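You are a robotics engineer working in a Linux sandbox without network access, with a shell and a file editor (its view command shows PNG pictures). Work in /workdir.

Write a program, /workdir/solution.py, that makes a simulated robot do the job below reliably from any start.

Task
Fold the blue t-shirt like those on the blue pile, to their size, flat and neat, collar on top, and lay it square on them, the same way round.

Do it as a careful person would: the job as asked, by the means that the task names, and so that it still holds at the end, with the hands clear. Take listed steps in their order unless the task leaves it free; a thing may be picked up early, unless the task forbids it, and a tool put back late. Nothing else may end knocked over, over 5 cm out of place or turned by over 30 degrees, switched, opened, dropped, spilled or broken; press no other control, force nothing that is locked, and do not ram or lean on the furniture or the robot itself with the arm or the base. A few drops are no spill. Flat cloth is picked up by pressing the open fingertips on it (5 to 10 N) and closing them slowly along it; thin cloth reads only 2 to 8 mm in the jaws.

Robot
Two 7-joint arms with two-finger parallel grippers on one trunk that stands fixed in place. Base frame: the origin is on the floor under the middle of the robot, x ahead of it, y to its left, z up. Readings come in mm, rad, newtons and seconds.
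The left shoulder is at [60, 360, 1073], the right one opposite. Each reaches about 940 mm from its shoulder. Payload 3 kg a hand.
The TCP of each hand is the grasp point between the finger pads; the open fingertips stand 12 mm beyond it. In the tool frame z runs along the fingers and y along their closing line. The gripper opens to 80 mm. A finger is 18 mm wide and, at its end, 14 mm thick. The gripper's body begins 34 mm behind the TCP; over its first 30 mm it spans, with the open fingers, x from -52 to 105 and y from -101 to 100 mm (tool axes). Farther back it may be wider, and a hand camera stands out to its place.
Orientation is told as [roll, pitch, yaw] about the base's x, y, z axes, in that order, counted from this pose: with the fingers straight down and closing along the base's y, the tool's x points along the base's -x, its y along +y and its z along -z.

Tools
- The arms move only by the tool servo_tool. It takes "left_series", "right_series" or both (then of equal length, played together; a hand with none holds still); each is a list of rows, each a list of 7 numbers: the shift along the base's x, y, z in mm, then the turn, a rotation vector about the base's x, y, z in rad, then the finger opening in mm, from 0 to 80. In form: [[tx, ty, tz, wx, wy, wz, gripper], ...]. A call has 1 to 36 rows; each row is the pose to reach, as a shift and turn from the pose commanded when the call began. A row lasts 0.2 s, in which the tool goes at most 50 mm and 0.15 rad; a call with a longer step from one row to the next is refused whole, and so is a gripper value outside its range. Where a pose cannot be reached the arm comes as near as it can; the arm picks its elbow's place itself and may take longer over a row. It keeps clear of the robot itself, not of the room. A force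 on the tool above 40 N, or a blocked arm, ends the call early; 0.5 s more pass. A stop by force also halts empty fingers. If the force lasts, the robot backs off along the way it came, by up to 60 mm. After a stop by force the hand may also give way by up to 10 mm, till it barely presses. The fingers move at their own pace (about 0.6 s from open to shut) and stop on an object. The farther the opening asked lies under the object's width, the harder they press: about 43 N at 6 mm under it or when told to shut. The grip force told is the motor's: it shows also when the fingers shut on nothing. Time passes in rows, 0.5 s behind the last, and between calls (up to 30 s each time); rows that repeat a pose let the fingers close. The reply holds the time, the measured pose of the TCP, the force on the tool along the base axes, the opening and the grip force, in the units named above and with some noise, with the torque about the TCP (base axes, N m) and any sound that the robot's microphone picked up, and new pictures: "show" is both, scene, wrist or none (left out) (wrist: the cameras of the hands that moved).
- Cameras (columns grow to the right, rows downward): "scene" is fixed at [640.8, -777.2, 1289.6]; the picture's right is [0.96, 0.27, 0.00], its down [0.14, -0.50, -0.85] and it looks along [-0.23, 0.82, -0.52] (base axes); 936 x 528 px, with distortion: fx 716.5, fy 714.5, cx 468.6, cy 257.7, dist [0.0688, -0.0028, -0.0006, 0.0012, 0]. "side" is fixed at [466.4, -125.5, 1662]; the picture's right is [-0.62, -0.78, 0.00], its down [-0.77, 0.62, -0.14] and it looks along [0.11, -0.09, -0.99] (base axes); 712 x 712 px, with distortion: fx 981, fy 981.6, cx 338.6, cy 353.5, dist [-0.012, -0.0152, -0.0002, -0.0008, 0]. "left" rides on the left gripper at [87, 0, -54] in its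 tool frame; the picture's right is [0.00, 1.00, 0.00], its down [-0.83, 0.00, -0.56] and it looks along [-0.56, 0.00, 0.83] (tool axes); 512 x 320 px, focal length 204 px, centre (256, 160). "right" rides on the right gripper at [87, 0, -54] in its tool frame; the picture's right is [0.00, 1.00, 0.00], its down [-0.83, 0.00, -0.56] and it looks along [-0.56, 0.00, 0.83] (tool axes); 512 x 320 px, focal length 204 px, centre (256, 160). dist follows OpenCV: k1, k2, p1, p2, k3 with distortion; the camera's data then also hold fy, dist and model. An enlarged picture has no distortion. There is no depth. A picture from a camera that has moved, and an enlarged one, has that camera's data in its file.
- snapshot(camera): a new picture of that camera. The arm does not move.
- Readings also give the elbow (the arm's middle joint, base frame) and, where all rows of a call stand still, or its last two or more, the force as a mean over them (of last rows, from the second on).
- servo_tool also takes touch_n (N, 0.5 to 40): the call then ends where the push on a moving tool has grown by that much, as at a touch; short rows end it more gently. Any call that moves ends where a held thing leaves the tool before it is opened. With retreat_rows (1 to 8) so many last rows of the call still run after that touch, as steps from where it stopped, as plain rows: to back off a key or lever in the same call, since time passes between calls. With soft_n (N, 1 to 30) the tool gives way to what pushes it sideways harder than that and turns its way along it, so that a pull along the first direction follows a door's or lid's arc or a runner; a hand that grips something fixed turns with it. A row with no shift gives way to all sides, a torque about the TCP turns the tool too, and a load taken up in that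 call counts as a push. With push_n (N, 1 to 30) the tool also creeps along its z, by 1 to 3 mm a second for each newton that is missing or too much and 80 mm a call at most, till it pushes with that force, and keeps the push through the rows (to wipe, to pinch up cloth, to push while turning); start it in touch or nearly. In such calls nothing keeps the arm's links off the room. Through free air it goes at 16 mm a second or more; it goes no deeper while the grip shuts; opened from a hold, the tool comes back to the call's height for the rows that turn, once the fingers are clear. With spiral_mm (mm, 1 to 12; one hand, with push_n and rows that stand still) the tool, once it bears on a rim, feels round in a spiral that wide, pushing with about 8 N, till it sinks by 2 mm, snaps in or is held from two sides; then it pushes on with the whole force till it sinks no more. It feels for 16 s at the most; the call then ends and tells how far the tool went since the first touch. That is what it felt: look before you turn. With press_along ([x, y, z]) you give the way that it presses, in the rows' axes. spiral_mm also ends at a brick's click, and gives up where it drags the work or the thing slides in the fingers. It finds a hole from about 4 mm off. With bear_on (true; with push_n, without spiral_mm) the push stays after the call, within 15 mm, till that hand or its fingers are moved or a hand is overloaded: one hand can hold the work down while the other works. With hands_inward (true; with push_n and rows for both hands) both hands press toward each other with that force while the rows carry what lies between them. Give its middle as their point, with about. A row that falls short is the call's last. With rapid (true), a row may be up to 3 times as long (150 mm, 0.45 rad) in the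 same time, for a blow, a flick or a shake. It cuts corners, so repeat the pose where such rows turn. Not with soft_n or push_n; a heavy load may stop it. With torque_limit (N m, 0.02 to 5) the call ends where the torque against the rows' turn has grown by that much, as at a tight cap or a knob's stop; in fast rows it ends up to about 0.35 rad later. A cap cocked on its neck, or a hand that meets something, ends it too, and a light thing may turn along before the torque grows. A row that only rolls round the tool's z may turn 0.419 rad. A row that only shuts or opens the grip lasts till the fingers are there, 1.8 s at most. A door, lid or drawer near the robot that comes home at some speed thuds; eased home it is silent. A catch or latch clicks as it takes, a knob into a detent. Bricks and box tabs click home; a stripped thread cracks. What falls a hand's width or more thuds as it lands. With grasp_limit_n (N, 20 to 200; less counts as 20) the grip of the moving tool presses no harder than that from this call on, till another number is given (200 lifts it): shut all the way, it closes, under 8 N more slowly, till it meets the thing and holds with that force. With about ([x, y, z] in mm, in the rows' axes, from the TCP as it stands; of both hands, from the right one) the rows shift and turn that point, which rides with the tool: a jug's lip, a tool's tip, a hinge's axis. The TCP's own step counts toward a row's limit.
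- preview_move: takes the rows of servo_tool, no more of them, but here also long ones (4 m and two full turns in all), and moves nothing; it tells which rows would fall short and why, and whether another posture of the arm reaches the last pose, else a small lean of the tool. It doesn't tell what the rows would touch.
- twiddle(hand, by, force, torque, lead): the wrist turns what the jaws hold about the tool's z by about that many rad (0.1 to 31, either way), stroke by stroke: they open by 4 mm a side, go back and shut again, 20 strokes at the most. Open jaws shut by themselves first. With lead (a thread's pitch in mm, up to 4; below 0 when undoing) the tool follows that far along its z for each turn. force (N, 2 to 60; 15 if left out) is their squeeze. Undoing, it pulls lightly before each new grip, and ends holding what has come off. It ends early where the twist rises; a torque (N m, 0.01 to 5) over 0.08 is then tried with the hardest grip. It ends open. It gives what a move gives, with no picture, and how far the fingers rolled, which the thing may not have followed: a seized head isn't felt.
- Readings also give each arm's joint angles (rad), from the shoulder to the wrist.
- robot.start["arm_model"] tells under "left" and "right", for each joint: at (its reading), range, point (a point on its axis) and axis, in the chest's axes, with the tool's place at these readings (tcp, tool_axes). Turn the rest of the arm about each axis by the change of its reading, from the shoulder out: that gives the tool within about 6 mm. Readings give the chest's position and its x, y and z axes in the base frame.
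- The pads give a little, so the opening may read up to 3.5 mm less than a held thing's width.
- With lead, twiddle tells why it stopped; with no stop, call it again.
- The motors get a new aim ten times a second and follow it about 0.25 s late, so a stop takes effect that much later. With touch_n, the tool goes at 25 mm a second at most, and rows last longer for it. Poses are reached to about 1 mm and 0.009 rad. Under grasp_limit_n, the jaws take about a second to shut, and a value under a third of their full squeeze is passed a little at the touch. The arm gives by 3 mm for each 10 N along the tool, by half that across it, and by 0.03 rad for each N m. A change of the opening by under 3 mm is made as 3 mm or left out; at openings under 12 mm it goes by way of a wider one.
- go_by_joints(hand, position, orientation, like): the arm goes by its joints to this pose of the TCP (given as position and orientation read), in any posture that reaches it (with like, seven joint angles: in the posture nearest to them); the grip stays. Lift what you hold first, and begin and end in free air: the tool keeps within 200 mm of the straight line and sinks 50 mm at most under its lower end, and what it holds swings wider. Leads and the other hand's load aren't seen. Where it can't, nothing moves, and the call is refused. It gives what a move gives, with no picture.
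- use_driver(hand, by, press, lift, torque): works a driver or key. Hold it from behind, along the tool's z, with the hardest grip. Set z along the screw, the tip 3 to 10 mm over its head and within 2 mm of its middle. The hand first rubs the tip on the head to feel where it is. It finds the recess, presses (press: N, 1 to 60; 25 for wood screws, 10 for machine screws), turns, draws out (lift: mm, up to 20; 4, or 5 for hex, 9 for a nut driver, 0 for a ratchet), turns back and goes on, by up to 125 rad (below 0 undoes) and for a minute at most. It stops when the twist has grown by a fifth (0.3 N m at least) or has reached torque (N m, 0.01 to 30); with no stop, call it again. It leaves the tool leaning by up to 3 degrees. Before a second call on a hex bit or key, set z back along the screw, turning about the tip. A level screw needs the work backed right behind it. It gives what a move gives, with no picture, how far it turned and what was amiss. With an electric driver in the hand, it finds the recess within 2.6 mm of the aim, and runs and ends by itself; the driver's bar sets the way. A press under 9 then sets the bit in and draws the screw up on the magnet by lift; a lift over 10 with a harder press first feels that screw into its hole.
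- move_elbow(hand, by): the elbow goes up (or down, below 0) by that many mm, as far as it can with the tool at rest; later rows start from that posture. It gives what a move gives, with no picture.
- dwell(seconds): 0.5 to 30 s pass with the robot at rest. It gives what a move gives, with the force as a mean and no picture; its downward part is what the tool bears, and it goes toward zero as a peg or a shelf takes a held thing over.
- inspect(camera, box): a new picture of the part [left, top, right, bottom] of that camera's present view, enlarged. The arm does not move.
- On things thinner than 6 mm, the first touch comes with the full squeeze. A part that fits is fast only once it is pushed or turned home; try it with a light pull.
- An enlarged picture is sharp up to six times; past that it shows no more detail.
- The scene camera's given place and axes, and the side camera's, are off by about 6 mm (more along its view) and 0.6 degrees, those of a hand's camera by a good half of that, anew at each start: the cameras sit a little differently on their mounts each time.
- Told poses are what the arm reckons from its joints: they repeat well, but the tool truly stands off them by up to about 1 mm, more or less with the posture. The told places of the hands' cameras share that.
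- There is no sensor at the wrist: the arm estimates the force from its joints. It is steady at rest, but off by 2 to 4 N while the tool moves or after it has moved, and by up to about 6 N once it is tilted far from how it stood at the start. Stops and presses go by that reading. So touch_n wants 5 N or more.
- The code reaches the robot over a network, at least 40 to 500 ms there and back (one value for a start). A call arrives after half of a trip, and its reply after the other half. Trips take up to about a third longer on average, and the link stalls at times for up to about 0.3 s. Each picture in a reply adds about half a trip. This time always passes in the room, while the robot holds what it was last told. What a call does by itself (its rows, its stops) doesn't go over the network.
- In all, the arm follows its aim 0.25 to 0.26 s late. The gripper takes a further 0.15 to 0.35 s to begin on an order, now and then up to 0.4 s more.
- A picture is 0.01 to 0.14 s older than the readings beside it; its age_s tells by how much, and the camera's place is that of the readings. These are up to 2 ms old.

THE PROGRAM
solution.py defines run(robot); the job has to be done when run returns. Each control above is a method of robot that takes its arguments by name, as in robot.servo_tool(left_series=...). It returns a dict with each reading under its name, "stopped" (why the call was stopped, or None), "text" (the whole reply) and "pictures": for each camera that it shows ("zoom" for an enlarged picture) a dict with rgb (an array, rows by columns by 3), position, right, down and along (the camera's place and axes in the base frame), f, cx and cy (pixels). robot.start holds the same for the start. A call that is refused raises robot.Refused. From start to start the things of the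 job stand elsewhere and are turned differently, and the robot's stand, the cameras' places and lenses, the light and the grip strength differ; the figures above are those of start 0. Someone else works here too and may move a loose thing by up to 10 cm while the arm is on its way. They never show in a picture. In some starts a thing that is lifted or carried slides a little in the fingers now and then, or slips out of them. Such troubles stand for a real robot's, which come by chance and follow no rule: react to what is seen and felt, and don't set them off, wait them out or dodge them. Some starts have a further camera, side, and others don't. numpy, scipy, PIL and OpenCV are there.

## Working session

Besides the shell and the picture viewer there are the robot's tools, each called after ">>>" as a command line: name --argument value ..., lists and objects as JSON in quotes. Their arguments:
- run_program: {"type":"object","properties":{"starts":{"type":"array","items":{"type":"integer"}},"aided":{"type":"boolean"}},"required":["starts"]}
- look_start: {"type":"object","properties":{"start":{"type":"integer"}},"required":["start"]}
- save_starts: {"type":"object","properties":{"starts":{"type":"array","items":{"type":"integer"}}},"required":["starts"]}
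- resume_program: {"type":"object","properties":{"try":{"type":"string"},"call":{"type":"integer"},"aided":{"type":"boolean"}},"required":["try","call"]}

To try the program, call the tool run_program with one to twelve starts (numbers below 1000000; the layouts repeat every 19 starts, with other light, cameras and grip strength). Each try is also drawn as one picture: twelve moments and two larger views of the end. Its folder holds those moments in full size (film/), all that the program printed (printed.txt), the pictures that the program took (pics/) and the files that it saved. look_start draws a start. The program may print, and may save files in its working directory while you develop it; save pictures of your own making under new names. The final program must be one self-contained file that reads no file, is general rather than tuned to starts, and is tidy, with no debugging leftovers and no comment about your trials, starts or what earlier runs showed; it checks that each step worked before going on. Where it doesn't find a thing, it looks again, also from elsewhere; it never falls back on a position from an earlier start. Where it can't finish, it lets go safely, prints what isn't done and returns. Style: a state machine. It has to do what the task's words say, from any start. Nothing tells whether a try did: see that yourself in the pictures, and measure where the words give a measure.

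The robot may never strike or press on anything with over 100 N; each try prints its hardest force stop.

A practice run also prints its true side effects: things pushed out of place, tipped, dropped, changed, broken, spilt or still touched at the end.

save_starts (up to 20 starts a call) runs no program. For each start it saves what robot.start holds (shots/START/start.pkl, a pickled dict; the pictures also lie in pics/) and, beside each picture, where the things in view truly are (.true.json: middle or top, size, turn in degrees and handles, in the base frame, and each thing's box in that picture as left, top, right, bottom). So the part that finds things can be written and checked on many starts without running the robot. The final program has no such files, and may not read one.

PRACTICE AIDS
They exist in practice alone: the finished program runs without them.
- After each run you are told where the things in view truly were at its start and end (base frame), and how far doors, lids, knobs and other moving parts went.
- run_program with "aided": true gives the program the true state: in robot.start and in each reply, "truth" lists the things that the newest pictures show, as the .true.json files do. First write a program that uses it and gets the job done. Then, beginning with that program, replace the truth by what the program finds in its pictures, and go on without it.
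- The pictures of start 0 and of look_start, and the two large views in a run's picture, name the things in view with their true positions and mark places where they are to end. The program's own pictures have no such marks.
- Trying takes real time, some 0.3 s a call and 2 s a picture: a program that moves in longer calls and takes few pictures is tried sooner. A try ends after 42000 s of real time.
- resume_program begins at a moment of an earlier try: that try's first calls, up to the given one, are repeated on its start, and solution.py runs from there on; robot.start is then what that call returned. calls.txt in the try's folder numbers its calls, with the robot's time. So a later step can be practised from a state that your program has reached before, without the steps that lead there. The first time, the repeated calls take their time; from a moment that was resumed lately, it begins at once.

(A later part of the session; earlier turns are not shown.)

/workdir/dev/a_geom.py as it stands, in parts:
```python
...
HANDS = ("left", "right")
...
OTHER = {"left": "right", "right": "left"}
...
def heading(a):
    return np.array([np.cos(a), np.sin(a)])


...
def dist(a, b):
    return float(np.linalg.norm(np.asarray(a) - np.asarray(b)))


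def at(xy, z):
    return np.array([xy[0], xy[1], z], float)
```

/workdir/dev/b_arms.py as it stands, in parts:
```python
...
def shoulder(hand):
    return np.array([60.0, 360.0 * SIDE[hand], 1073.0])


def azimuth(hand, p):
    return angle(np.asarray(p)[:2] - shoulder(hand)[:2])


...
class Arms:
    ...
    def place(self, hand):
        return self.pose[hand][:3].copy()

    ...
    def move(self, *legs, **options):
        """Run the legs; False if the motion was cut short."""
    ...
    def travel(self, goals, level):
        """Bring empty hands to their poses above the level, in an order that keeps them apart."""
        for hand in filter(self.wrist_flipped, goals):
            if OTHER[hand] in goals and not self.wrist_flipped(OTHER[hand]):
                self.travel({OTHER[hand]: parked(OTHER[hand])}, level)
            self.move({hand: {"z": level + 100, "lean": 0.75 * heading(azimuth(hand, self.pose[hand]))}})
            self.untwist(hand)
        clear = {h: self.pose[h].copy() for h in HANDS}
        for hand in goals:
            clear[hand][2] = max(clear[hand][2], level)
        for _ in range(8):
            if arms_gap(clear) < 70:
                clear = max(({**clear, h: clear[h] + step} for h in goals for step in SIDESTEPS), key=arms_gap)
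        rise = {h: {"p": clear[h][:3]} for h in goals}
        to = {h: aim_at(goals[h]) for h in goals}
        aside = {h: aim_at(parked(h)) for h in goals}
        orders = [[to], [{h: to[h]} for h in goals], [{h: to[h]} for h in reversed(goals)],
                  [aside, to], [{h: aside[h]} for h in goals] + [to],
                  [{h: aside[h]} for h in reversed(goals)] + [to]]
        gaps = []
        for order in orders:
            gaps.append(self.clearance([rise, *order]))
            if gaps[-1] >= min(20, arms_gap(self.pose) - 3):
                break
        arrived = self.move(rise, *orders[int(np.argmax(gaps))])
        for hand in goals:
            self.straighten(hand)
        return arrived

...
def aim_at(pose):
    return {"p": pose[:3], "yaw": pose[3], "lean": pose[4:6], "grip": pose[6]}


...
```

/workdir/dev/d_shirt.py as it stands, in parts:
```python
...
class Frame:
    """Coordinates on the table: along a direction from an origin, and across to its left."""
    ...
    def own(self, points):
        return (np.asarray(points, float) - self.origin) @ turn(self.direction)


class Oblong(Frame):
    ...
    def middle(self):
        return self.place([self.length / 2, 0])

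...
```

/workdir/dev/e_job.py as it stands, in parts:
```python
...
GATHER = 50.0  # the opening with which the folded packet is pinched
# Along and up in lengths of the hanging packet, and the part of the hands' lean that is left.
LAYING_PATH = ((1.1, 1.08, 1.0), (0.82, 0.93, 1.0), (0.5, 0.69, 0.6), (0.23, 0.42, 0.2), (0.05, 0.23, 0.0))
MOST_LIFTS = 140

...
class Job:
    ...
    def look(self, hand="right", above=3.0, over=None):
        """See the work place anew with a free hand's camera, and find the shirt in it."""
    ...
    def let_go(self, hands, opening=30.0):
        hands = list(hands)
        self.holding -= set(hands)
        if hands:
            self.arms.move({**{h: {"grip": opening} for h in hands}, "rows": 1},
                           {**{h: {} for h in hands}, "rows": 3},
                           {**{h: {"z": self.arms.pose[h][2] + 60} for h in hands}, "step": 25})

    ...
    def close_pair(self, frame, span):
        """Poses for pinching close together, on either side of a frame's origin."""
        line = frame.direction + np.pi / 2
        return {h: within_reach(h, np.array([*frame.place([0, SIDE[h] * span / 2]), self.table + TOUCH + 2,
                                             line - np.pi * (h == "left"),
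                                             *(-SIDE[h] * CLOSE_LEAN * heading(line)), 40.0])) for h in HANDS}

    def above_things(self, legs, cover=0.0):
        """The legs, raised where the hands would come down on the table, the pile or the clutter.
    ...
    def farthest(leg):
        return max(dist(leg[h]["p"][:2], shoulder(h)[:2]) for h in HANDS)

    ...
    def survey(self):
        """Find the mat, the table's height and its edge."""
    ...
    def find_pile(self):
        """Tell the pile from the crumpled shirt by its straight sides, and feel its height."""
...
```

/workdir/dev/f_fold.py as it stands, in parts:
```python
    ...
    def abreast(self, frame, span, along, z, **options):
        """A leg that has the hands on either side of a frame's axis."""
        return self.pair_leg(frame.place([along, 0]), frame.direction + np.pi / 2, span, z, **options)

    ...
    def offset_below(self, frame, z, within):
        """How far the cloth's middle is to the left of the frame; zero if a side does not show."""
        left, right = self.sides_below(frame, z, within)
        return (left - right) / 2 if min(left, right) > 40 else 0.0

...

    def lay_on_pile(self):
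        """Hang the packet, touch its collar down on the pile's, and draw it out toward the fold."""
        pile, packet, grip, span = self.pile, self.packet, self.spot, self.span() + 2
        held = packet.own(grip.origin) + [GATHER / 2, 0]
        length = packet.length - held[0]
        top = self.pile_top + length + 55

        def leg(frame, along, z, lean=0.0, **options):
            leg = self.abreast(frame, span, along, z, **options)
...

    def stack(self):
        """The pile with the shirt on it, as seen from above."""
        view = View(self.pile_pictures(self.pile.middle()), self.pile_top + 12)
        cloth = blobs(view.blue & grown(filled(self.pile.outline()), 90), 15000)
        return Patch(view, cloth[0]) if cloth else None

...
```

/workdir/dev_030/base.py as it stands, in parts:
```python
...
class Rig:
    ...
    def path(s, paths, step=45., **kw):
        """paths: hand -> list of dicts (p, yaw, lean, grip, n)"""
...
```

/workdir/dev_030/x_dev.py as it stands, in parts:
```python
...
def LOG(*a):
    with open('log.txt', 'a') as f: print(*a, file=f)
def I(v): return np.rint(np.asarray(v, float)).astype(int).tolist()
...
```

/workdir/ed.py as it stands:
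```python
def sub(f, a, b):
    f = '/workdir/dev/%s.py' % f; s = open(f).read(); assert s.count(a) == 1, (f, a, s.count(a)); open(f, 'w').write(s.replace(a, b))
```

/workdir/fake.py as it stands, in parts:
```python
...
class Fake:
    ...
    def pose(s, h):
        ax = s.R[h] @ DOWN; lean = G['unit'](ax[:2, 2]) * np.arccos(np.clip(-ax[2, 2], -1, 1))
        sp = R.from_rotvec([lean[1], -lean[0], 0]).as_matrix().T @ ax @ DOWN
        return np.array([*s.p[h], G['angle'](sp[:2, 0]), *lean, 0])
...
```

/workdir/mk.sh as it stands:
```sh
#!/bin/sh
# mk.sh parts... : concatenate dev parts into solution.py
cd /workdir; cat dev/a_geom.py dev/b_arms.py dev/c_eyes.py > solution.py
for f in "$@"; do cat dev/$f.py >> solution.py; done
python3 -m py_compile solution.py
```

```bash
cd /workdir; grep left_position runs/031_start131/log.txt; tail -8 runs/031_start131/calls.txt; cat > dev/z_kin.py <<'E'
def FIRST(job):
    def go():
        job.survey(); job.find_pile(); job.look(); job.has_cloth = lambda h: True
        import copy
        def J(): r = job.arms.now; LOG([(I(r[h + '_position']), np.round(job.arms.pose[h][3:6], 2).tolist(), np.round(r[h + '_joint angles'], 2).tolist(), r[h + '_contact_force']) for h in HANDS])
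        def carry(*legs):
            if len(legs) < 5: return job.arms.move(*legs)
            if mode == 'rows':
                rows = job.arms.rows(legs[:2])
                for k in range(len(rows['left']) - 2): job.arms.move({h: aim_at(rows[h][k]) for h in HANDS}); J()
            else: LOG(mode, job.arms.move(*legs[:6])); J()
            return False
        job.carry = carry
        for mode in ('whole', 'rows', 'whole', 'whole'):
            p = job.packet = copy.copy(job.pile); p.origin = np.array([job.edge + 190 - 60 * (mode == 'whole' and job.robot.n > 40), job.middle[1] - 30]); p.direction = 0.0; p.length = 228
            job.spot = Frame(p.place([18, 0]), 0.0); poses = job.close_pair(job.spot, 143)
            job.go({h: np.r_[q[:2], q[2] + 110, q[3:6], 0] for h, q in poses.items()}); job.holding = set(HANDS); job.twist = {'left': -np.pi, 'right': 0}
            job.sides_below = lambda *a: (95, 95)
            job.table += 30; job.lay_on_pile(); job.table -= 30; job.holding = set(); job.go({})
    return go
E
./mk.sh d_shirt e_job f_fold x_dev y_hooks z_kin
```

```text
       {'left_position': [850.5, 151.6, 1018.7], 'left_orientation': [0.969, -0.185, -1.538], 'left_contact_force': [-0.7, 0.9, -0.9], 'left_torque': [0.0, -0.04, -0.01], 'left_grip_width': 0.0, 'left_joint angles': [0.599, 0.717, -0.415, 1.655, 0.012, -0.143, -1.035], 'left_elbow': [297.1, 238.0, 1261.0], 'right_position': [869.0, 4.7, 1017.2], 'right_orientation': [-0.935, -0.206, 1.796], 'right_contact_force': [2.3, 1.1, -1.8], 'right_torque': [0.18, 0.16, 0.26], 'right_grip_width': 0.0, 'right_joint angles': [0.648, 0.935, -0.279, 1.203, 0.546, 0.087, -1.62], 'right_elbow': [314.1, -196.1, 1196.0]} {'show': 'none'}
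22 50.8 s inspect
23 56.7 s servo_tool
24 59.3 s servo_tool
25 61.8 s servo_tool
26 65.4 s servo_tool
27 65.5 s snapshot
28 65.6 s inspect
29 65.7 s inspect
```

>>> run_program --starts '[131]' --aided true

```text
start 131: the program ran to its end; ended at 155 s after 57 calls; force stops 0; side effects: none; picture: runs/032_start131/film.png
truly, at the start (base frame, mm): blue t-shirt middle [636.0, -92.0, 762.0], its own corners (two of the hem, then the upper outer ends) [[583.0, -108.0, 743.0], [641.0, -87.0, 742.0], [660.0, -158.0, 741.0], [609.0, 28.0, 741.0]], the middle of its top edge [687.0, -64.0, 742.0], 22% lying open; folded blue t-shirt middle [743.0, 128.0, 771.0], turned -81.0 degrees; yellow cloth middle [705.0, -467.0, 761.0], its own corners [[640.0, -406.0, 741.0], [594.0, -468.0, 761.0], [812.0, -544.0, 743.0], [751.0, -356.0, 743.0]], 24% lying open; folded blue t-shirt middle [754.0, 139.0, 750.0], turned -84.0 degrees; red pilot middle [538.0, 372.0, 758.0], turned -90.0 degrees; blue pilot middle [678.0, 372.0, 758.0], turned -90.0 degrees; wing thumb nut middle [608.0, 422.0, 746.0], turned -90.0 degrees; wing strut middle [790.0, 375.0, 792.0], turned -90.0 degrees; brass sleeve middle [678.0, 432.0, 762.0], turned -90.0 degrees; red tail fin middle [528.0, 462.0, 768.0], turned -82.0 degrees; wooden propeller middle [744.0, 432.0, 768.0], turned -90.0 degrees; wing strut middle [790.0, 413.0, 792.0], turned -90.0 degrees; wing thumb nut middle [608.0, 482.0, 746.0], turned -90.0 degrees; brass sleeve middle [678.0, 482.0, 762.0], turned -90.0 degrees
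truly, at the end (base frame, mm): blue t-shirt middle [636.0, -92.0, 762.0], its own corners (two of the hem, then the upper outer ends) [[583.0, -108.0, 743.0], [641.0, -87.0, 742.0], [660.0, -158.0, 741.0], [609.0, 28.0, 741.0]], the middle of its top edge [687.0, -64.0, 742.0], 22% lying open; black engine middle [503.0, 582.0, 757.0], turned -96.0 degrees; red tail fin middle [528.0, 462.0, 768.0], turned -82.0 degrees
```

```bash
cd /workdir; grep -v "pile (\|look \|truth\|move_elbow\|left_position" runs/032_start131/log.txt | cut -c1-250
```

```text
[0/0 #0] go
   !! #25 stopped in row 9 (left hand): the arm was blocked (arm near the other arm); the commanded pose is now the measured one
whole False
[([847, 139, 1016], [-1.44, 0.94, -0.09], [0.62, 0.71, -0.41, 1.65, 0.04, -0.09, -1.06], [-0.5, 2.6, 1.1]), ([862, -7, 1015], [1.7, 0.84, 0.35], [0.61, 0.88, -0.22, 1.27, 0.54, 0.1, -1.66], [0.9, 1.1, -1.7])]
[([777, -81, 1021], [-1.55, 0.26, -0.3], [0.44, 0.86, 0.16, 1.03, 0.02, 0.88, -1.05], [1.0, -2.1, -0.8]), ([782, -224, 1024], [1.59, 0.11, 0.24], [0.39, 0.56, -0.32, 1.46, 0.45, 1.03, -1.66], [1.4, 1.2, 0.9])]
[([788, -49, 1020], [-1.54, 0.37, -0.27], [0.42, 0.78, 0.12, 1.2, -0.02, 0.72, -1.04], [0.1, 0.6, -0.5]), ([795, -192, 1023], [1.6, 0.23, 0.25], [0.43, 0.56, -0.3, 1.49, 0.47, 0.87, -1.67], [0.0, 0.6, 0.0])]
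[([798, -18, 1020], [-1.52, 0.47, -0.24], [0.42, 0.72, 0.07, 1.33, -0.07, 0.57, -1.02], [1.2, 0.9, 0.4]), ([807, -160, 1023], [1.62, 0.34, 0.27], [0.46, 0.58, -0.27, 1.52, 0.49, 0.7, -1.68], [2.2, -0.2, -0.6])]
[([808, 13, 1020], [-1.51, 0.57, -0.21], [0.42, 0.68, 0.01, 1.43, -0.12, 0.43, -0.99], [0.0, 0.6, 0.2]), ([820, -128, 1023], [1.64, 0.46, 0.29], [0.48, 0.61, -0.24, 1.51, 0.51, 0.56, -1.67], [1.0, -0.5, 0.4])]
[([818, 46, 1021], [-1.49, 0.68, -0.18], [0.44, 0.66, -0.06, 1.52, -0.17, 0.28, -0.94], [-0.2, 0.3, 0.9]), ([833, -96, 1023], [1.65, 0.57, 0.3], [0.53, 0.66, -0.25, 1.47, 0.55, 0.42, -1.7], [2.1, 1.7, -1.0])]
[([830, 79, 1020], [-1.47, 0.78, -0.15], [0.46, 0.65, -0.16, 1.57, -0.23, 0.14, -0.89], [-0.3, 0.2, 0.8]), ([846, -64, 1022], [1.67, 0.68, 0.32], [0.56, 0.74, -0.23, 1.42, 0.55, 0.28, -1.69], [1.0, 1.1, 0.0])]
[([841, 113, 1020], [-1.46, 0.88, -0.12], [0.52, 0.68, -0.3, 1.61, -0.26, -0.0, -0.81], [-0.4, 0.9, 0.5]), ([858, -31, 1022], [1.68, 0.8, 0.34], [0.58, 0.82, -0.21, 1.34, 0.55, 0.14, -1.68], [1.3, 0.2, -0.6])]
[([851, 142, 1020], [-1.44, 0.99, -0.09], [0.59, 0.72, -0.44, 1.63, -0.26, -0.15, -0.76], [0.6, -0.6, 2.5]), ([872, 0, 1023], [1.7, 0.91, 0.36], [0.62, 0.94, -0.25, 1.2, 0.52, 0.05, -1.63], [1.4, 0.1, -2.1])]
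[([861, 173, 1020], [-1.43, 1.09, -0.06], [0.64, 0.79, -0.57, 1.64, -0.22, -0.28, -0.73], [-1.2, -0.1, 2.5]), ([884, 33, 1022], [1.72, 1.03, 0.37], [0.67, 1.09, -0.34, 1.01, 0.5, -0.01, -1.53], [1.2, 0.1, 0.2])]
[([859, 187, 1020], [-1.43, 1.09, -0.06], [0.61, 0.77, -0.55, 1.66, -0.25, -0.3, -0.74], [0.2, -0.4, 0.9]), ([882, 45, 1023], [1.72, 1.03, 0.37], [0.7, 1.12, -0.39, 0.98, 0.49, 0.01, -1.48], [1.8, 0.6, -1.2])]
whole True
[([753, 199, 908], [-1.43, 0.67, -0.12], [0.53, 0.79, -0.57, 1.47, -2.14, -0.42, 1.15], [-0.4, -0.9, 0.7]), ([777, 57, 911], [1.72, 0.6, 0.31], [0.79, 0.9, -0.3, 1.43, 0.54, 0.18, -1.53], [1.6, 0.5, 0.5])]
   go_by_joints left [ 0.1  0.4  0.1  2.  -0.6 -0.  -0.7]
whole True
[([754, 200, 908], [-1.43, 0.67, -0.12], [0.6, 0.82, -0.68, 1.5, -1.97, -0.46, 1.02], [-0.8, -1.0, 1.5]), ([777, 58, 910], [1.72, 0.6, 0.31], [0.84, 0.92, -0.36, 1.41, 0.67, 0.2, -1.61], [1.2, 1.0, 0.2])]
   !! #50 left hand out of reach, approached as far as the arm can: row 7 (row 7: joint 5, 6 at its end (1 is at the shoulder); short by 31.0 mm and 0.052 rad)
   go_by_joints left [ 0.2  0.2 -0.2  2.4 -0.4 -0.2 -1.2]
```

```bash
cd /workdir; cat > /tmp/e.py <<'E'
import sys; sys.path.insert(0,'/workdir')
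from ed import sub
a=open('/workdir/dev/f_fold.py').read()
i=a.index('    def lay_on_pile'); j=a.index('    def stack')
a=a[:i]+'''    def reaching(self, frame, span, along, z, **options):
        """As abreast, for hanging cloth: where it is far, the hands point out to it."""
        leg = self.abreast(frame, span, along, z, **options)
        needs = {h: np.clip((dist(leg[h]["p"][:2], shoulder(h)[:2]) - 800) / 132, 0, 1.1) for h in HANDS}
        for hand in HANDS:
            lean = max(needs[hand], needs[OTHER[hand]] / 2)
            leg[hand]["lean"] += lean * heading(frame.direction)
            leg[hand]["p"] -= 20 * at(np.sin(lean) * heading(frame.direction), 1 - np.cos(lean))
        return leg

    def lay_on_pile(self):
        """Hang the packet, touch its collar down on the pile's, and draw it out toward the fold."""
        pile, packet, grip, span = self.pile, self.packet, self.spot, self.span() + 2
        held = packet.own(grip.origin) + [GATHER / 2, 0]
        length = packet.length - held[0]
        top = self.pile_top + length + 55

        def leg(frame, along, z, **options):
            return self.reaching(frame, span, along, z, **options)

        if not self.carry(leg(grip, 25, self.table + 80, step=25), leg(grip, 110, self.table + length, step=30),
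                          leg(grip, 125, top, step=30)):
            return self.recover
        offset = self.offset_below(Frame(grip.place([125, -held[1]]), grip.direction), top - length + 12, 70)
        skew = np.clip(offset / 135, -0.14, 0.14)
        goal = Frame(pile.place(held + [(pile.length - packet.length) / 2 - 4, 0]), pile.direction - skew)
        far = length + 10
        while far > 100 and self.farthest(self.abreast(goal, span, far, 0)) > 945:
            far -= 5
        *down, unroll = self.above_things([
            leg(Frame(goal.place([0, -40]), goal.direction), far, top, step=35),
            leg(goal, far, top, rows=3), leg(goal, far, top, rows=2),
            *(leg(goal, min(along * length, far), self.pile_top + up * length, step=20) for along, up in LAYING_PATH),
            leg(goal, 0, self.pile_top + 30, step=10), leg(goal, -0.7 * GATHER, self.pile_top + 30)], 24)
        if not self.carry(*down):
            return self.recover
        self.arms.move({**{h: {**unroll[h], "grip": GATHER} for h in HANDS}, "rows": 4})
        self.let_go(HANDS, GATHER)
        self.laid = True
        return self.check

'''+a[j:]
open('/workdir/dev/f_fold.py','w').write(a)
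sub('e_job','''# Along and up in lengths of the hanging packet, and the part of the hands' lean that is left.
LAYING_PATH = ((1.1, 1.08, 1.0), (0.82, 0.93, 1.0), (0.5, 0.69, 0.6), (0.23, 0.42, 0.2), (0.05, 0.23, 0.0))
''','''LAYING_PATH = ((1.1, 1.08), (0.82, 0.93), (0.5, 0.69), (0.23, 0.42), (0.05, 0.23))  # along, up; in packet lengths
''')
sub('b_arms','''            self.move({hand: {"z": level + 100, "lean": 0.75 * heading(azimuth(hand, self.pose[hand]))}})
''','''            outward = heading(azimuth(hand, self.pose[hand]))
            self.move({hand: {"p": at(shoulder(hand)[:2] + 600 * outward, level + 80), "lean": 0.8 * outward}})
''')
E
python3 /tmp/e.py; cat > dev/z_kin.py <<'E'
def FIRST(job):
    def go():
        job.survey(); job.find_pile(); job.look(); job.has_cloth = lambda h: True
        import copy
        def J(): r = job.arms.now; LOG([(I(r[h + '_position']), np.round(job.arms.pose[h][4:6], 2).tolist(), np.round(r[h + '_joint angles'][2:], 1).tolist()) for h in HANDS])
        def carry(*legs):
            if len(legs) < 5 or mode: return job.arms.move(*legs)
            for l in legs[:7]: job.arms.move(l); LOG(I(l['right']['p']), end=' ') if 0 else J()
            return job.arms.move(*legs[7:])
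        job.carry = carry
        for mode in (1, 0, 2):
            p = job.packet = copy.copy(job.pile); p.origin = np.array([job.edge + 190 - 60 * (mode == 2), job.middle[1] - 30]); p.direction = 0.0; p.length = 228
            job.spot = Frame(p.place([18, 0]), 0.0); poses = job.close_pair(job.spot, 143)
            job.go({h: np.r_[q[:2], q[2] + 110, q[3:6], 0] for h, q in poses.items()}); job.holding = set(HANDS); job.twist = {'left': -np.pi, 'right': 0}
            job.sides_below = lambda *a: (95 - 10 * (mode == 2), 95)
            job.table += 12; LOG(job.lay_on_pile().__name__); job.table -= 12; J(); job.holding = set(); job.go({})
    return go
E
./mk.sh d_shirt e_job f_fold x_dev y_hooks z_kin
```

```text
(no output)
```

>>> run_program --starts '[131,126,104,120]' --aided true

```text
start 131: the program ran to its end; ended at 131 s after 50 calls; force stops 0; side effects: none; picture: runs/033_start131/film.png
truly, at the start (base frame, mm): blue t-shirt middle [636.0, -92.0, 762.0], its own corners (two of the hem, then the upper outer ends) [[583.0, -108.0, 743.0], [641.0, -87.0, 742.0], [660.0, -158.0, 741.0], [609.0, 28.0, 741.0]], the middle of its top edge [687.0, -64.0, 742.0], 22% lying open; folded blue t-shirt middle [743.0, 128.0, 771.0], turned -81.0 degrees; yellow cloth middle [705.0, -467.0, 761.0], its own corners [[640.0, -406.0, 741.0], [594.0, -468.0, 761.0], [812.0, -544.0, 743.0], [751.0, -356.0, 743.0]], 24% lying open; folded blue t-shirt middle [754.0, 139.0, 750.0], turned -84.0 degrees; red pilot middle [538.0, 372.0, 758.0], turned -90.0 degrees; blue pilot middle [678.0, 372.0, 758.0], turned -90.0 degrees; wing thumb nut middle [608.0, 422.0, 746.0], turned -90.0 degrees; wing strut middle [790.0, 375.0, 792.0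], turned -90.0 degrees; brass sleeve middle [678.0, 432.0, 762.0], turned -90.0 degrees; red tail fin middle [528.0, 462.0, 768.0], turned -82.0 degrees; wooden propeller middle [744.0, 432.0, 768.0], turned -90.0 degrees; wing strut middle [790.0, 413.0, 792.0], turned -90.0 degrees; wing thumb nut middle [608.0, 482.0, 746.0], turned -90.0 degrees; brass sleeve middle [678.0, 482.0, 762.0], turned -90.0 degrees
truly, at the end (base frame, mm): blue t-shirt middle [636.0, -92.0, 762.0], its own corners (two of the hem, then the upper outer ends) [[583.0, -108.0, 743.0], [641.0, -87.0, 742.0], [660.0, -158.0, 741.0], [609.0, 28.0, 741.0]], the middle of its top edge [687.0, -64.0, 742.0], 22% lying open; black engine middle [503.0, 582.0, 757.0], turned -96.0 degrees; red tail fin middle [528.0, 462.0, 768.0], turned -82.0 degrees

start 126: the program ran to its end; ended at 132 s after 50 calls; force stops 0; side effects: none; picture: runs/033_start126/film.png
truly, at the start (base frame, mm): blue t-shirt middle [718.0, -219.0, 762.0], its own corners (two of the hem, then the upper outer ends) [[664.0, -232.0, 743.0], [723.0, -214.0, 742.0], [738.0, -286.0, 741.0], [696.0, -98.0, 742.0]], the middle of its top edge [769.0, -193.0, 742.0], 22% lying open; folded blue t-shirt middle [743.0, 155.0, 771.0], turned -65.0 degrees; folded blue t-shirt middle [750.0, 161.0, 750.0], turned -68.0 degrees; blue pilot middle [728.0, 322.0, 758.0], turned -90.0 degrees; red pilot middle [588.0, 322.0, 758.0], turned -90.0 degrees; wing strut middle [840.0, 325.0, 792.0], turned -90.0 degrees; wing strut middle [840.0, 363.0, 792.0], turned -90.0 degrees; brass sleeve middle [728.0, 382.0, 762.0], turned -90.0 degrees; wing thumb nut middle [658.0, 372.0, 746.0], turned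 -90.0 degrees; wooden propeller middle [794.0, 382.0, 768.0], turned -90.0 degrees; wing strut middle [840.0, 401.0, 792.0], turned -90.0 degrees; strut block middle [818.0, 382.0, 755.0], turned -90.0 degrees; brass sleeve middle [728.0, 432.0, 762.0], turned -90.0 degrees; red tail fin middle [578.0, 412.0, 768.0], turned -82.0 degrees; wing thumb nut middle [658.0, 432.0, 746.0], turned -90.0 degrees; wing strut middle [840.0, 439.0, 792.0], turned -90.0 degrees
truly, at the end (base frame, mm): blue t-shirt middle [718.0, -219.0, 762.0], its own corners (two of the hem, then the upper outer ends) [[664.0, -232.0, 743.0], [723.0, -214.0, 742.0], [738.0, -286.0, 741.0], [696.0, -98.0, 742.0]], the middle of its top edge [769.0, -193.0, 742.0], 22% lying open; black engine middle [553.0, 532.0, 757.0], turned -96.0 degrees

start 104: the program ran to its end; ended at 131 s after 49 calls; force stops 0; side effects: none; picture: runs/033_start104/film.png
truly, at the start (base frame, mm): blue t-shirt middle [538.0, 11.0, 762.0], its own corners (two of the hem, then the upper outer ends) [[488.0, -14.0, 743.0], [542.0, 17.0, 742.0], [573.0, -50.0, 741.0], [490.0, 125.0, 742.0]], the middle of its top edge [583.0, 48.0, 742.0], 22% lying open; folded blue t-shirt middle [628.0, 299.0, 771.0], turned -63.0 degrees; folded blue t-shirt middle [635.0, 304.0, 750.0], turned -66.0 degrees; yellow cloth middle [605.0, -317.0, 761.0], its own corners [[540.0, -256.0, 741.0], [494.0, -318.0, 761.0], [712.0, -394.0, 743.0], [651.0, -205.0, 743.0]], 24% lying open; red pilot middle [438.0, 522.0, 758.0], turned -90.0 degrees; blue pilot middle [578.0, 522.0, 758.0], turned -90.0 degrees; wing strut middle [690.0, 525.0, 792.0], turned -90.0 degrees; wing thumb nut middle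 [508.0, 572.0, 746.0], turned -90.0 degrees
truly, at the end (base frame, mm): blue t-shirt middle [538.0, 11.0, 762.0], its own corners (two of the hem, then the upper outer ends) [[488.0, -14.0, 743.0], [542.0, 17.0, 742.0], [573.0, -50.0, 741.0], [490.0, 125.0, 742.0]], the middle of its top edge [583.0, 48.0, 742.0], 22% lying open; red tail fin middle [428.0, 612.0, 768.0], turned -82.0 degrees; wing thumb nut middle [508.0, 572.0, 746.0], turned -90.0 degrees; wing thumb nut middle [508.0, 632.0, 746.0], turned -90.0 degrees; brass sleeve middle [578.0, 582.0, 762.0], turned -90.0 degrees; brass sleeve middle [578.0, 632.0, 762.0], turned -90.0 degrees; black engine middle [403.0, 732.0, 757.0], turned -96.0 degrees; blue pilot middle [578.0, 522.0, 758.0], turned -90.0 degrees; wooden propeller middle [644.0, 582.0, 768.0], turned -90.0 degrees

start 120: the program ran to its end; ended at 150 s after 52 calls; force stops 0; side effects: none; picture: runs/033_start120/film.png
truly, at the start (base frame, mm): blue t-shirt middle [505.0, 0.0, 762.0], its own corners (two of the hem, then the upper outer ends) [[450.0, -8.0, 743.0], [510.0, 4.0, 742.0], [519.0, -69.0, 741.0], [495.0, 123.0, 741.0]], the middle of its top edge [559.0, 21.0, 742.0], 22% lying open; folded blue t-shirt middle [579.0, 271.0, 771.0], turned -62.0 degrees; folded blue t-shirt middle [585.0, 276.0, 750.0], turned -64.0 degrees; yellow cloth middle [556.0, -367.0, 761.0], its own corners [[490.0, -306.0, 741.0], [444.0, -368.0, 761.0], [662.0, -444.0, 743.0], [601.0, -255.0, 743.0]], 24% lying open; wing strut middle [640.0, 475.0, 792.0], turned -90.0 degrees; blue pilot middle [528.0, 472.0, 758.0], turned -90.0 degrees; wing strut middle [640.0, 513.0, 792.0], turned -90.0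 degrees; wooden propeller middle [594.0, 532.0, 768.0], turned -90.0 degrees; brass sleeve middle [528.0, 532.0, 762.0], turned -90.0 degrees; wing thumb nut middle [458.0, 522.0, 746.0], turned -90.0 degrees; wing strut middle [640.0, 551.0, 792.0], turned -90.0 degrees; strut block middle [618.0, 532.0, 755.0], turned -90.0 degrees; brass sleeve middle [528.0, 582.0, 762.0], turned -90.0 degrees; wing strut middle [640.0, 589.0, 792.0], turned -90.0 degrees; wing thumb nut middle [458.0, 582.0, 746.0], turned -90.0 degrees; red tail fin middle [378.0, 562.0, 768.0], turned -82.0 degrees
truly, at the end (base frame, mm): blue t-shirt middle [505.0, 0.0, 762.0], its own corners (two of the hem, then the upper outer ends) [[450.0, -8.0, 743.0], [510.0, 4.0, 742.0], [519.0, -69.0, 741.0], [495.0, 123.0, 741.0]], the middle of its top edge [559.0, 21.0, 742.0], 22% lying open; brass sleeve middle [528.0, 582.0, 762.0], turned -90.0 degrees; brass sleeve middle [528.0, 532.0, 762.0], turned -90.0 degrees; wing thumb nut middle [458.0, 582.0, 746.0], turned -90.0 degrees; red tail fin middle [378.0, 562.0, 768.0], turned -82.0 degrees; wing strut middle [640.0, 589.0, 792.0], turned -90.0 degrees; wooden propeller middle [594.0, 532.0, 768.0], turned -90.0 degrees; wing thumb nut middle [458.0, 522.0, 746.0], turned -90.0 degrees; wing strut middle [640.0, 551.0, 792.0], turned -90.0 degrees; black engine middle [353.0, 682.0, 757.0], turned -96.0 degrees; red pilot middle [388.0, 472.0, 758.0], turned -90.0 degrees; wing strut middle [640.0, 513.0, 792.0], turned -90.0 degrees; blue pilot middle [528.0, 472.0, 758.0], turned -90.0 degrees; biplane fuselage middle [518.0, 777.0, 812.0], turned -90.0 degrees; wing strut middle [640.0, 475.0, 792.0], turned -90.0 degrees
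```

```bash
cd /workdir; for d in runs/033_*; do echo "== $d"; grep -v "pile (\|look \|truth\|move_elbow\|left_position\|let go" $d/log.txt | cut -c1-200; done
```

```text
== runs/033_start104
[0/0 #0] go
check
[([502, 315, 871], [0.1, -0.2], [0.4, 2.6, 0.5, 0.4, -1.4]), ([566, 186, 870], [-0.1, 0.2], [0.1, 1.4, 0.1, 0.9, -1.3])]
[([700, 367, 1018], [0.55, 0.03], [0.2, 2.2, -0.2, 0.2, -1.0]), ([757, 234, 1012], [0.8, 0.64], [-0.1, 1.0, 0.1, 0.0, -1.4])]
[([681, 402, 1017], [0.58, 0.04], [0.2, 2.3, -0.1, 0.1, -1.1]), ([739, 270, 1010], [0.87, 0.68], [-0.2, 0.9, 0.1, 0.0, -1.2])]
[([681, 403, 1017], [0.58, 0.04], [0.2, 2.3, -0.1, 0.1, -1.1]), ([739, 270, 1009], [0.87, 0.68], [-0.2, 0.9, 0.1, 0.0, -1.2])]
[([680, 403, 977], [0.58, 0.04], [0.1, 2.3, -0.2, 0.0, -1.0]), ([739, 270, 969], [0.87, 0.68], [-0.2, 0.8, 0.1, -0.0, -1.2])]
[([661, 394, 950], [0.51, 0.01], [0.2, 2.4, -0.1, 0.1, -1.1]), ([720, 260, 944], [0.72, 0.6], [-0.2, 1.0, 0.2, 0.1, -1.3])]
[([611, 369, 908], [0.32, -0.09], [0.4, 2.4, 0.1, 0.2, -1.3]), ([671, 237, 906], [0.34, 0.41], [-0.0, 1.2, 0.2, 0.5, -1.4])]
[([570, 349, 858], [0.15, -0.17], [0.4, 2.5, 0.2, 0.3, -1.3]), ([633, 217, 858], [0.02, 0.25], [0.0, 1.1, 0.2, 0.9, -1.4])]
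check
[([502, 315, 872], [0.1, -0.2], [0.6, 2.6, 0.4, 0.4, -1.4]), ([567, 185, 870], [-0.1, 0.2], [0.0, 1.4, 0.2, 0.9, -1.4])]
check
[([500, 313, 872], [0.11, -0.19], [1.1, 2.7, 0.2, 0.3, -1.2]), ([569, 185, 871], [-0.11, 0.19], [-0.1, 1.4, 0.3, 0.9, -1.5])]
== runs/033_start120
[0/0 #0] go
check
[([448, 285, 871], [0.1, -0.19], [1.7, 2.8, -0.3, 0.3, -0.8]), ([516, 156, 871], [-0.1, 0.19], [0.0, 1.7, 0.3, 0.7, -1.4])]
   go_by_joints left [ 0.1 -0.4 -0.5  2.2 -0.2  1.3 -2.3]
[([665, 352, 1019], [0.43, -0.02], [-0.2, 2.3, 0.1, 0.4, -1.1]), ([727, 220, 1016], [0.55, 0.54], [-0.1, 1.2, 0.3, 0.3, -1.6])]
[([645, 387, 1019], [0.46, -0.01], [-0.2, 2.4, 0.1, 0.3, -1.2]), ([707, 255, 1015], [0.62, 0.57], [-0.2, 1.1, 0.3, 0.2, -1.5])]
[([645, 388, 1019], [0.46, -0.01], [-0.2, 2.4, 0.1, 0.3, -1.2]), ([707, 256, 1015], [0.62, 0.57], [-0.2, 1.1, 0.3, 0.3, -1.5])]
[([645, 388, 979], [0.46, -0.01], [-0.2, 2.4, 0.2, 0.2, -1.3]), ([707, 256, 975], [0.62, 0.57], [-0.2, 1.1, 0.3, 0.2, -1.5])]
[([610, 370, 952], [0.32, -0.08], [-0.1, 2.4, 0.3, 0.3, -1.3]), ([672, 238, 951], [0.34, 0.43], [-0.1, 1.2, 0.3, 0.5, -1.5])]
[([561, 344, 908], [0.13, -0.18], [0.1, 2.5, 0.4, 0.5, -1.4]), ([627, 214, 908], [-0.04, 0.23], [-0.1, 1.0, 0.3, 1.1, -1.4])]
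[([516, 321, 858], [0.1, -0.19], [0.5, 2.6, 0.4, 0.3, -1.4]), ([584, 192, 859], [-0.1, 0.19], [-0.1, 1.3, 0.4, 0.9, -1.5])]
check
[([448, 286, 870], [0.1, -0.19], [1.6, 2.8, -0.4, 0.3, -0.7]), ([515, 156, 871], [-0.1, 0.19], [-0.1, 1.7, 0.4, 0.8, -1.5])]
   go_by_joints left [ 0.1 -0.4 -0.5  2.2 -0.2  1.3 -2.3]
check
[([446, 284, 870], [0.11, -0.19], [1.6, 2.8, -0.5, 0.3, -0.6]), ([519, 156, 871], [-0.11, 0.19], [0.1, 1.7, 0.2, 0.7, -1.4])]
   go_by_joints left [ 0.1 -0.4 -0.5  2.2 -0.2  1.3 -2.3]
== runs/033_start126
[0/0 #0] go
check
[([615, 173, 872], [0.09, -0.2], [0.0, 2.2, 0.3, 0.5, -1.1]), ([675, 41, 870], [-0.09, 0.2], [-0.0, 1.4, 0.3, 0.9, -1.6])]
[([814, 220, 1017], [0.57, 0.02], [-0.2, 1.7, -0.1, 0.4, -0.8]), ([867, 85, 1010], [0.87, 0.65], [0.1, 0.9, 0.7, 0.1, -2.1])]
[([797, 258, 1017], [0.59, 0.03], [-0.2, 1.8, -0.1, 0.3, -0.9]), ([850, 121, 1008], [0.89, 0.66], [0.0, 0.8, 0.6, 0.1, -2.0])]
[([797, 257, 1017], [0.59, 0.03], [-0.2, 1.8, -0.1, 0.3, -0.9]), ([850, 122, 1009], [0.89, 0.66], [0.0, 0.8, 0.6, 0.1, -2.0])]
[([796, 257, 977], [0.59, 0.03], [-0.2, 1.8, -0.1, 0.2, -0.8]), ([850, 122, 970], [0.89, 0.66], [0.1, 0.8, 0.6, 0.0, -2.1])]
[([777, 248, 950], [0.51, -0.01], [-0.1, 1.9, -0.1, 0.3, -0.9]), ([830, 113, 944], [0.73, 0.58], [-0.0, 1.0, 0.6, 0.1, -2.0])]
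[([726, 225, 907], [0.3, -0.1], [0.0, 2.0, 0.0, 0.4, -1.0]), ([783, 92, 905], [0.33, 0.4], [-0.2, 1.1, 0.6, 0.6, -1.8])]
[([685, 205, 858], [0.13, -0.18], [0.2, 2.0, 0.2, 0.5, -1.1]), ([744, 73, 858], [-0.01, 0.24], [-0.2, 0.9, 0.5, 1.1, -1.7])]
check
[([615, 174, 872], [0.09, -0.2], [0.2, 2.2, 0.2, 0.4, -1.0]), ([676, 41, 868], [-0.09, 0.2], [-0.2, 1.4, 0.5, 1.0, -1.7])]
check
[([614, 171, 873], [0.1, -0.2], [0.3, 2.2, 0.2, 0.4, -0.9]), ([678, 41, 870], [-0.1, 0.2], [-0.1, 1.4, 0.3, 1.0, -1.7])]
== runs/033_start131
[0/0 #0] go
check
[([628, 186, 866], [0.03, -0.22], [0.3, 2.1, 0.2, 0.5, -1.3]), ([649, 42, 868], [-0.03, 0.22], [-0.3, 1.6, 0.5, 0.8, -1.5])]
[([853, 177, 1015], [0.45, -0.16], [0.2, 1.4, -0.1, 0.6, -1.2]), ([867, 35, 1012], [0.81, 0.34], [-0.3, 1.1, 0.3, 0.2, -1.4])]
[([846, 217, 1015], [0.5, -0.15], [0.2, 1.5, -0.1, 0.5, -1.2]), ([860, 73, 1010], [0.91, 0.35], [-0.4, 1.0, 0.3, 0.1, -1.3])]
[([847, 217, 1015], [0.5, -0.15], [0.2, 1.5, -0.1, 0.5, -1.2]), ([860, 73, 1010], [0.91, 0.35], [-0.4, 1.0, 0.3, 0.1, -1.3])]
[([847, 217, 974], [0.5, -0.15], [0.2, 1.5, -0.1, 0.4, -1.2]), ([861, 73, 969], [0.91, 0.35], [-0.3, 1.0, 0.3, 0.1, -1.3])]
[([807, 211, 948], [0.35, -0.17], [0.3, 1.6, -0.1, 0.5, -1.2]), ([822, 67, 946], [0.61, 0.31], [-0.2, 1.2, 0.3, 0.3, -1.4])]
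[([752, 203, 905], [0.14, -0.2], [0.3, 1.7, -0.0, 0.7, -1.3]), ([770, 60, 904], [0.19, 0.25], [-0.2, 1.1, 0.3, 0.8, -1.4])]
[([705, 197, 855], [0.03, -0.22], [0.3, 1.8, 0.0, 0.6, -1.3]), ([726, 53, 855], [-0.03, 0.22], [-0.1, 1.1, 0.4, 1.0, -1.4])]
check
[([628, 186, 866], [0.03, -0.22], [0.4, 2.1, 0.1, 0.5, -1.3]), ([649, 42, 867], [-0.03, 0.22], [-0.1, 1.6, 0.4, 0.8, -1.4])]
check
[([626, 184, 867], [0.04, -0.22], [0.5, 2.1, -0.1, 0.5, -1.1]), ([652, 42, 868], [-0.04, 0.22], [-0.3, 1.6, 0.5, 0.8, -1.5])]
```

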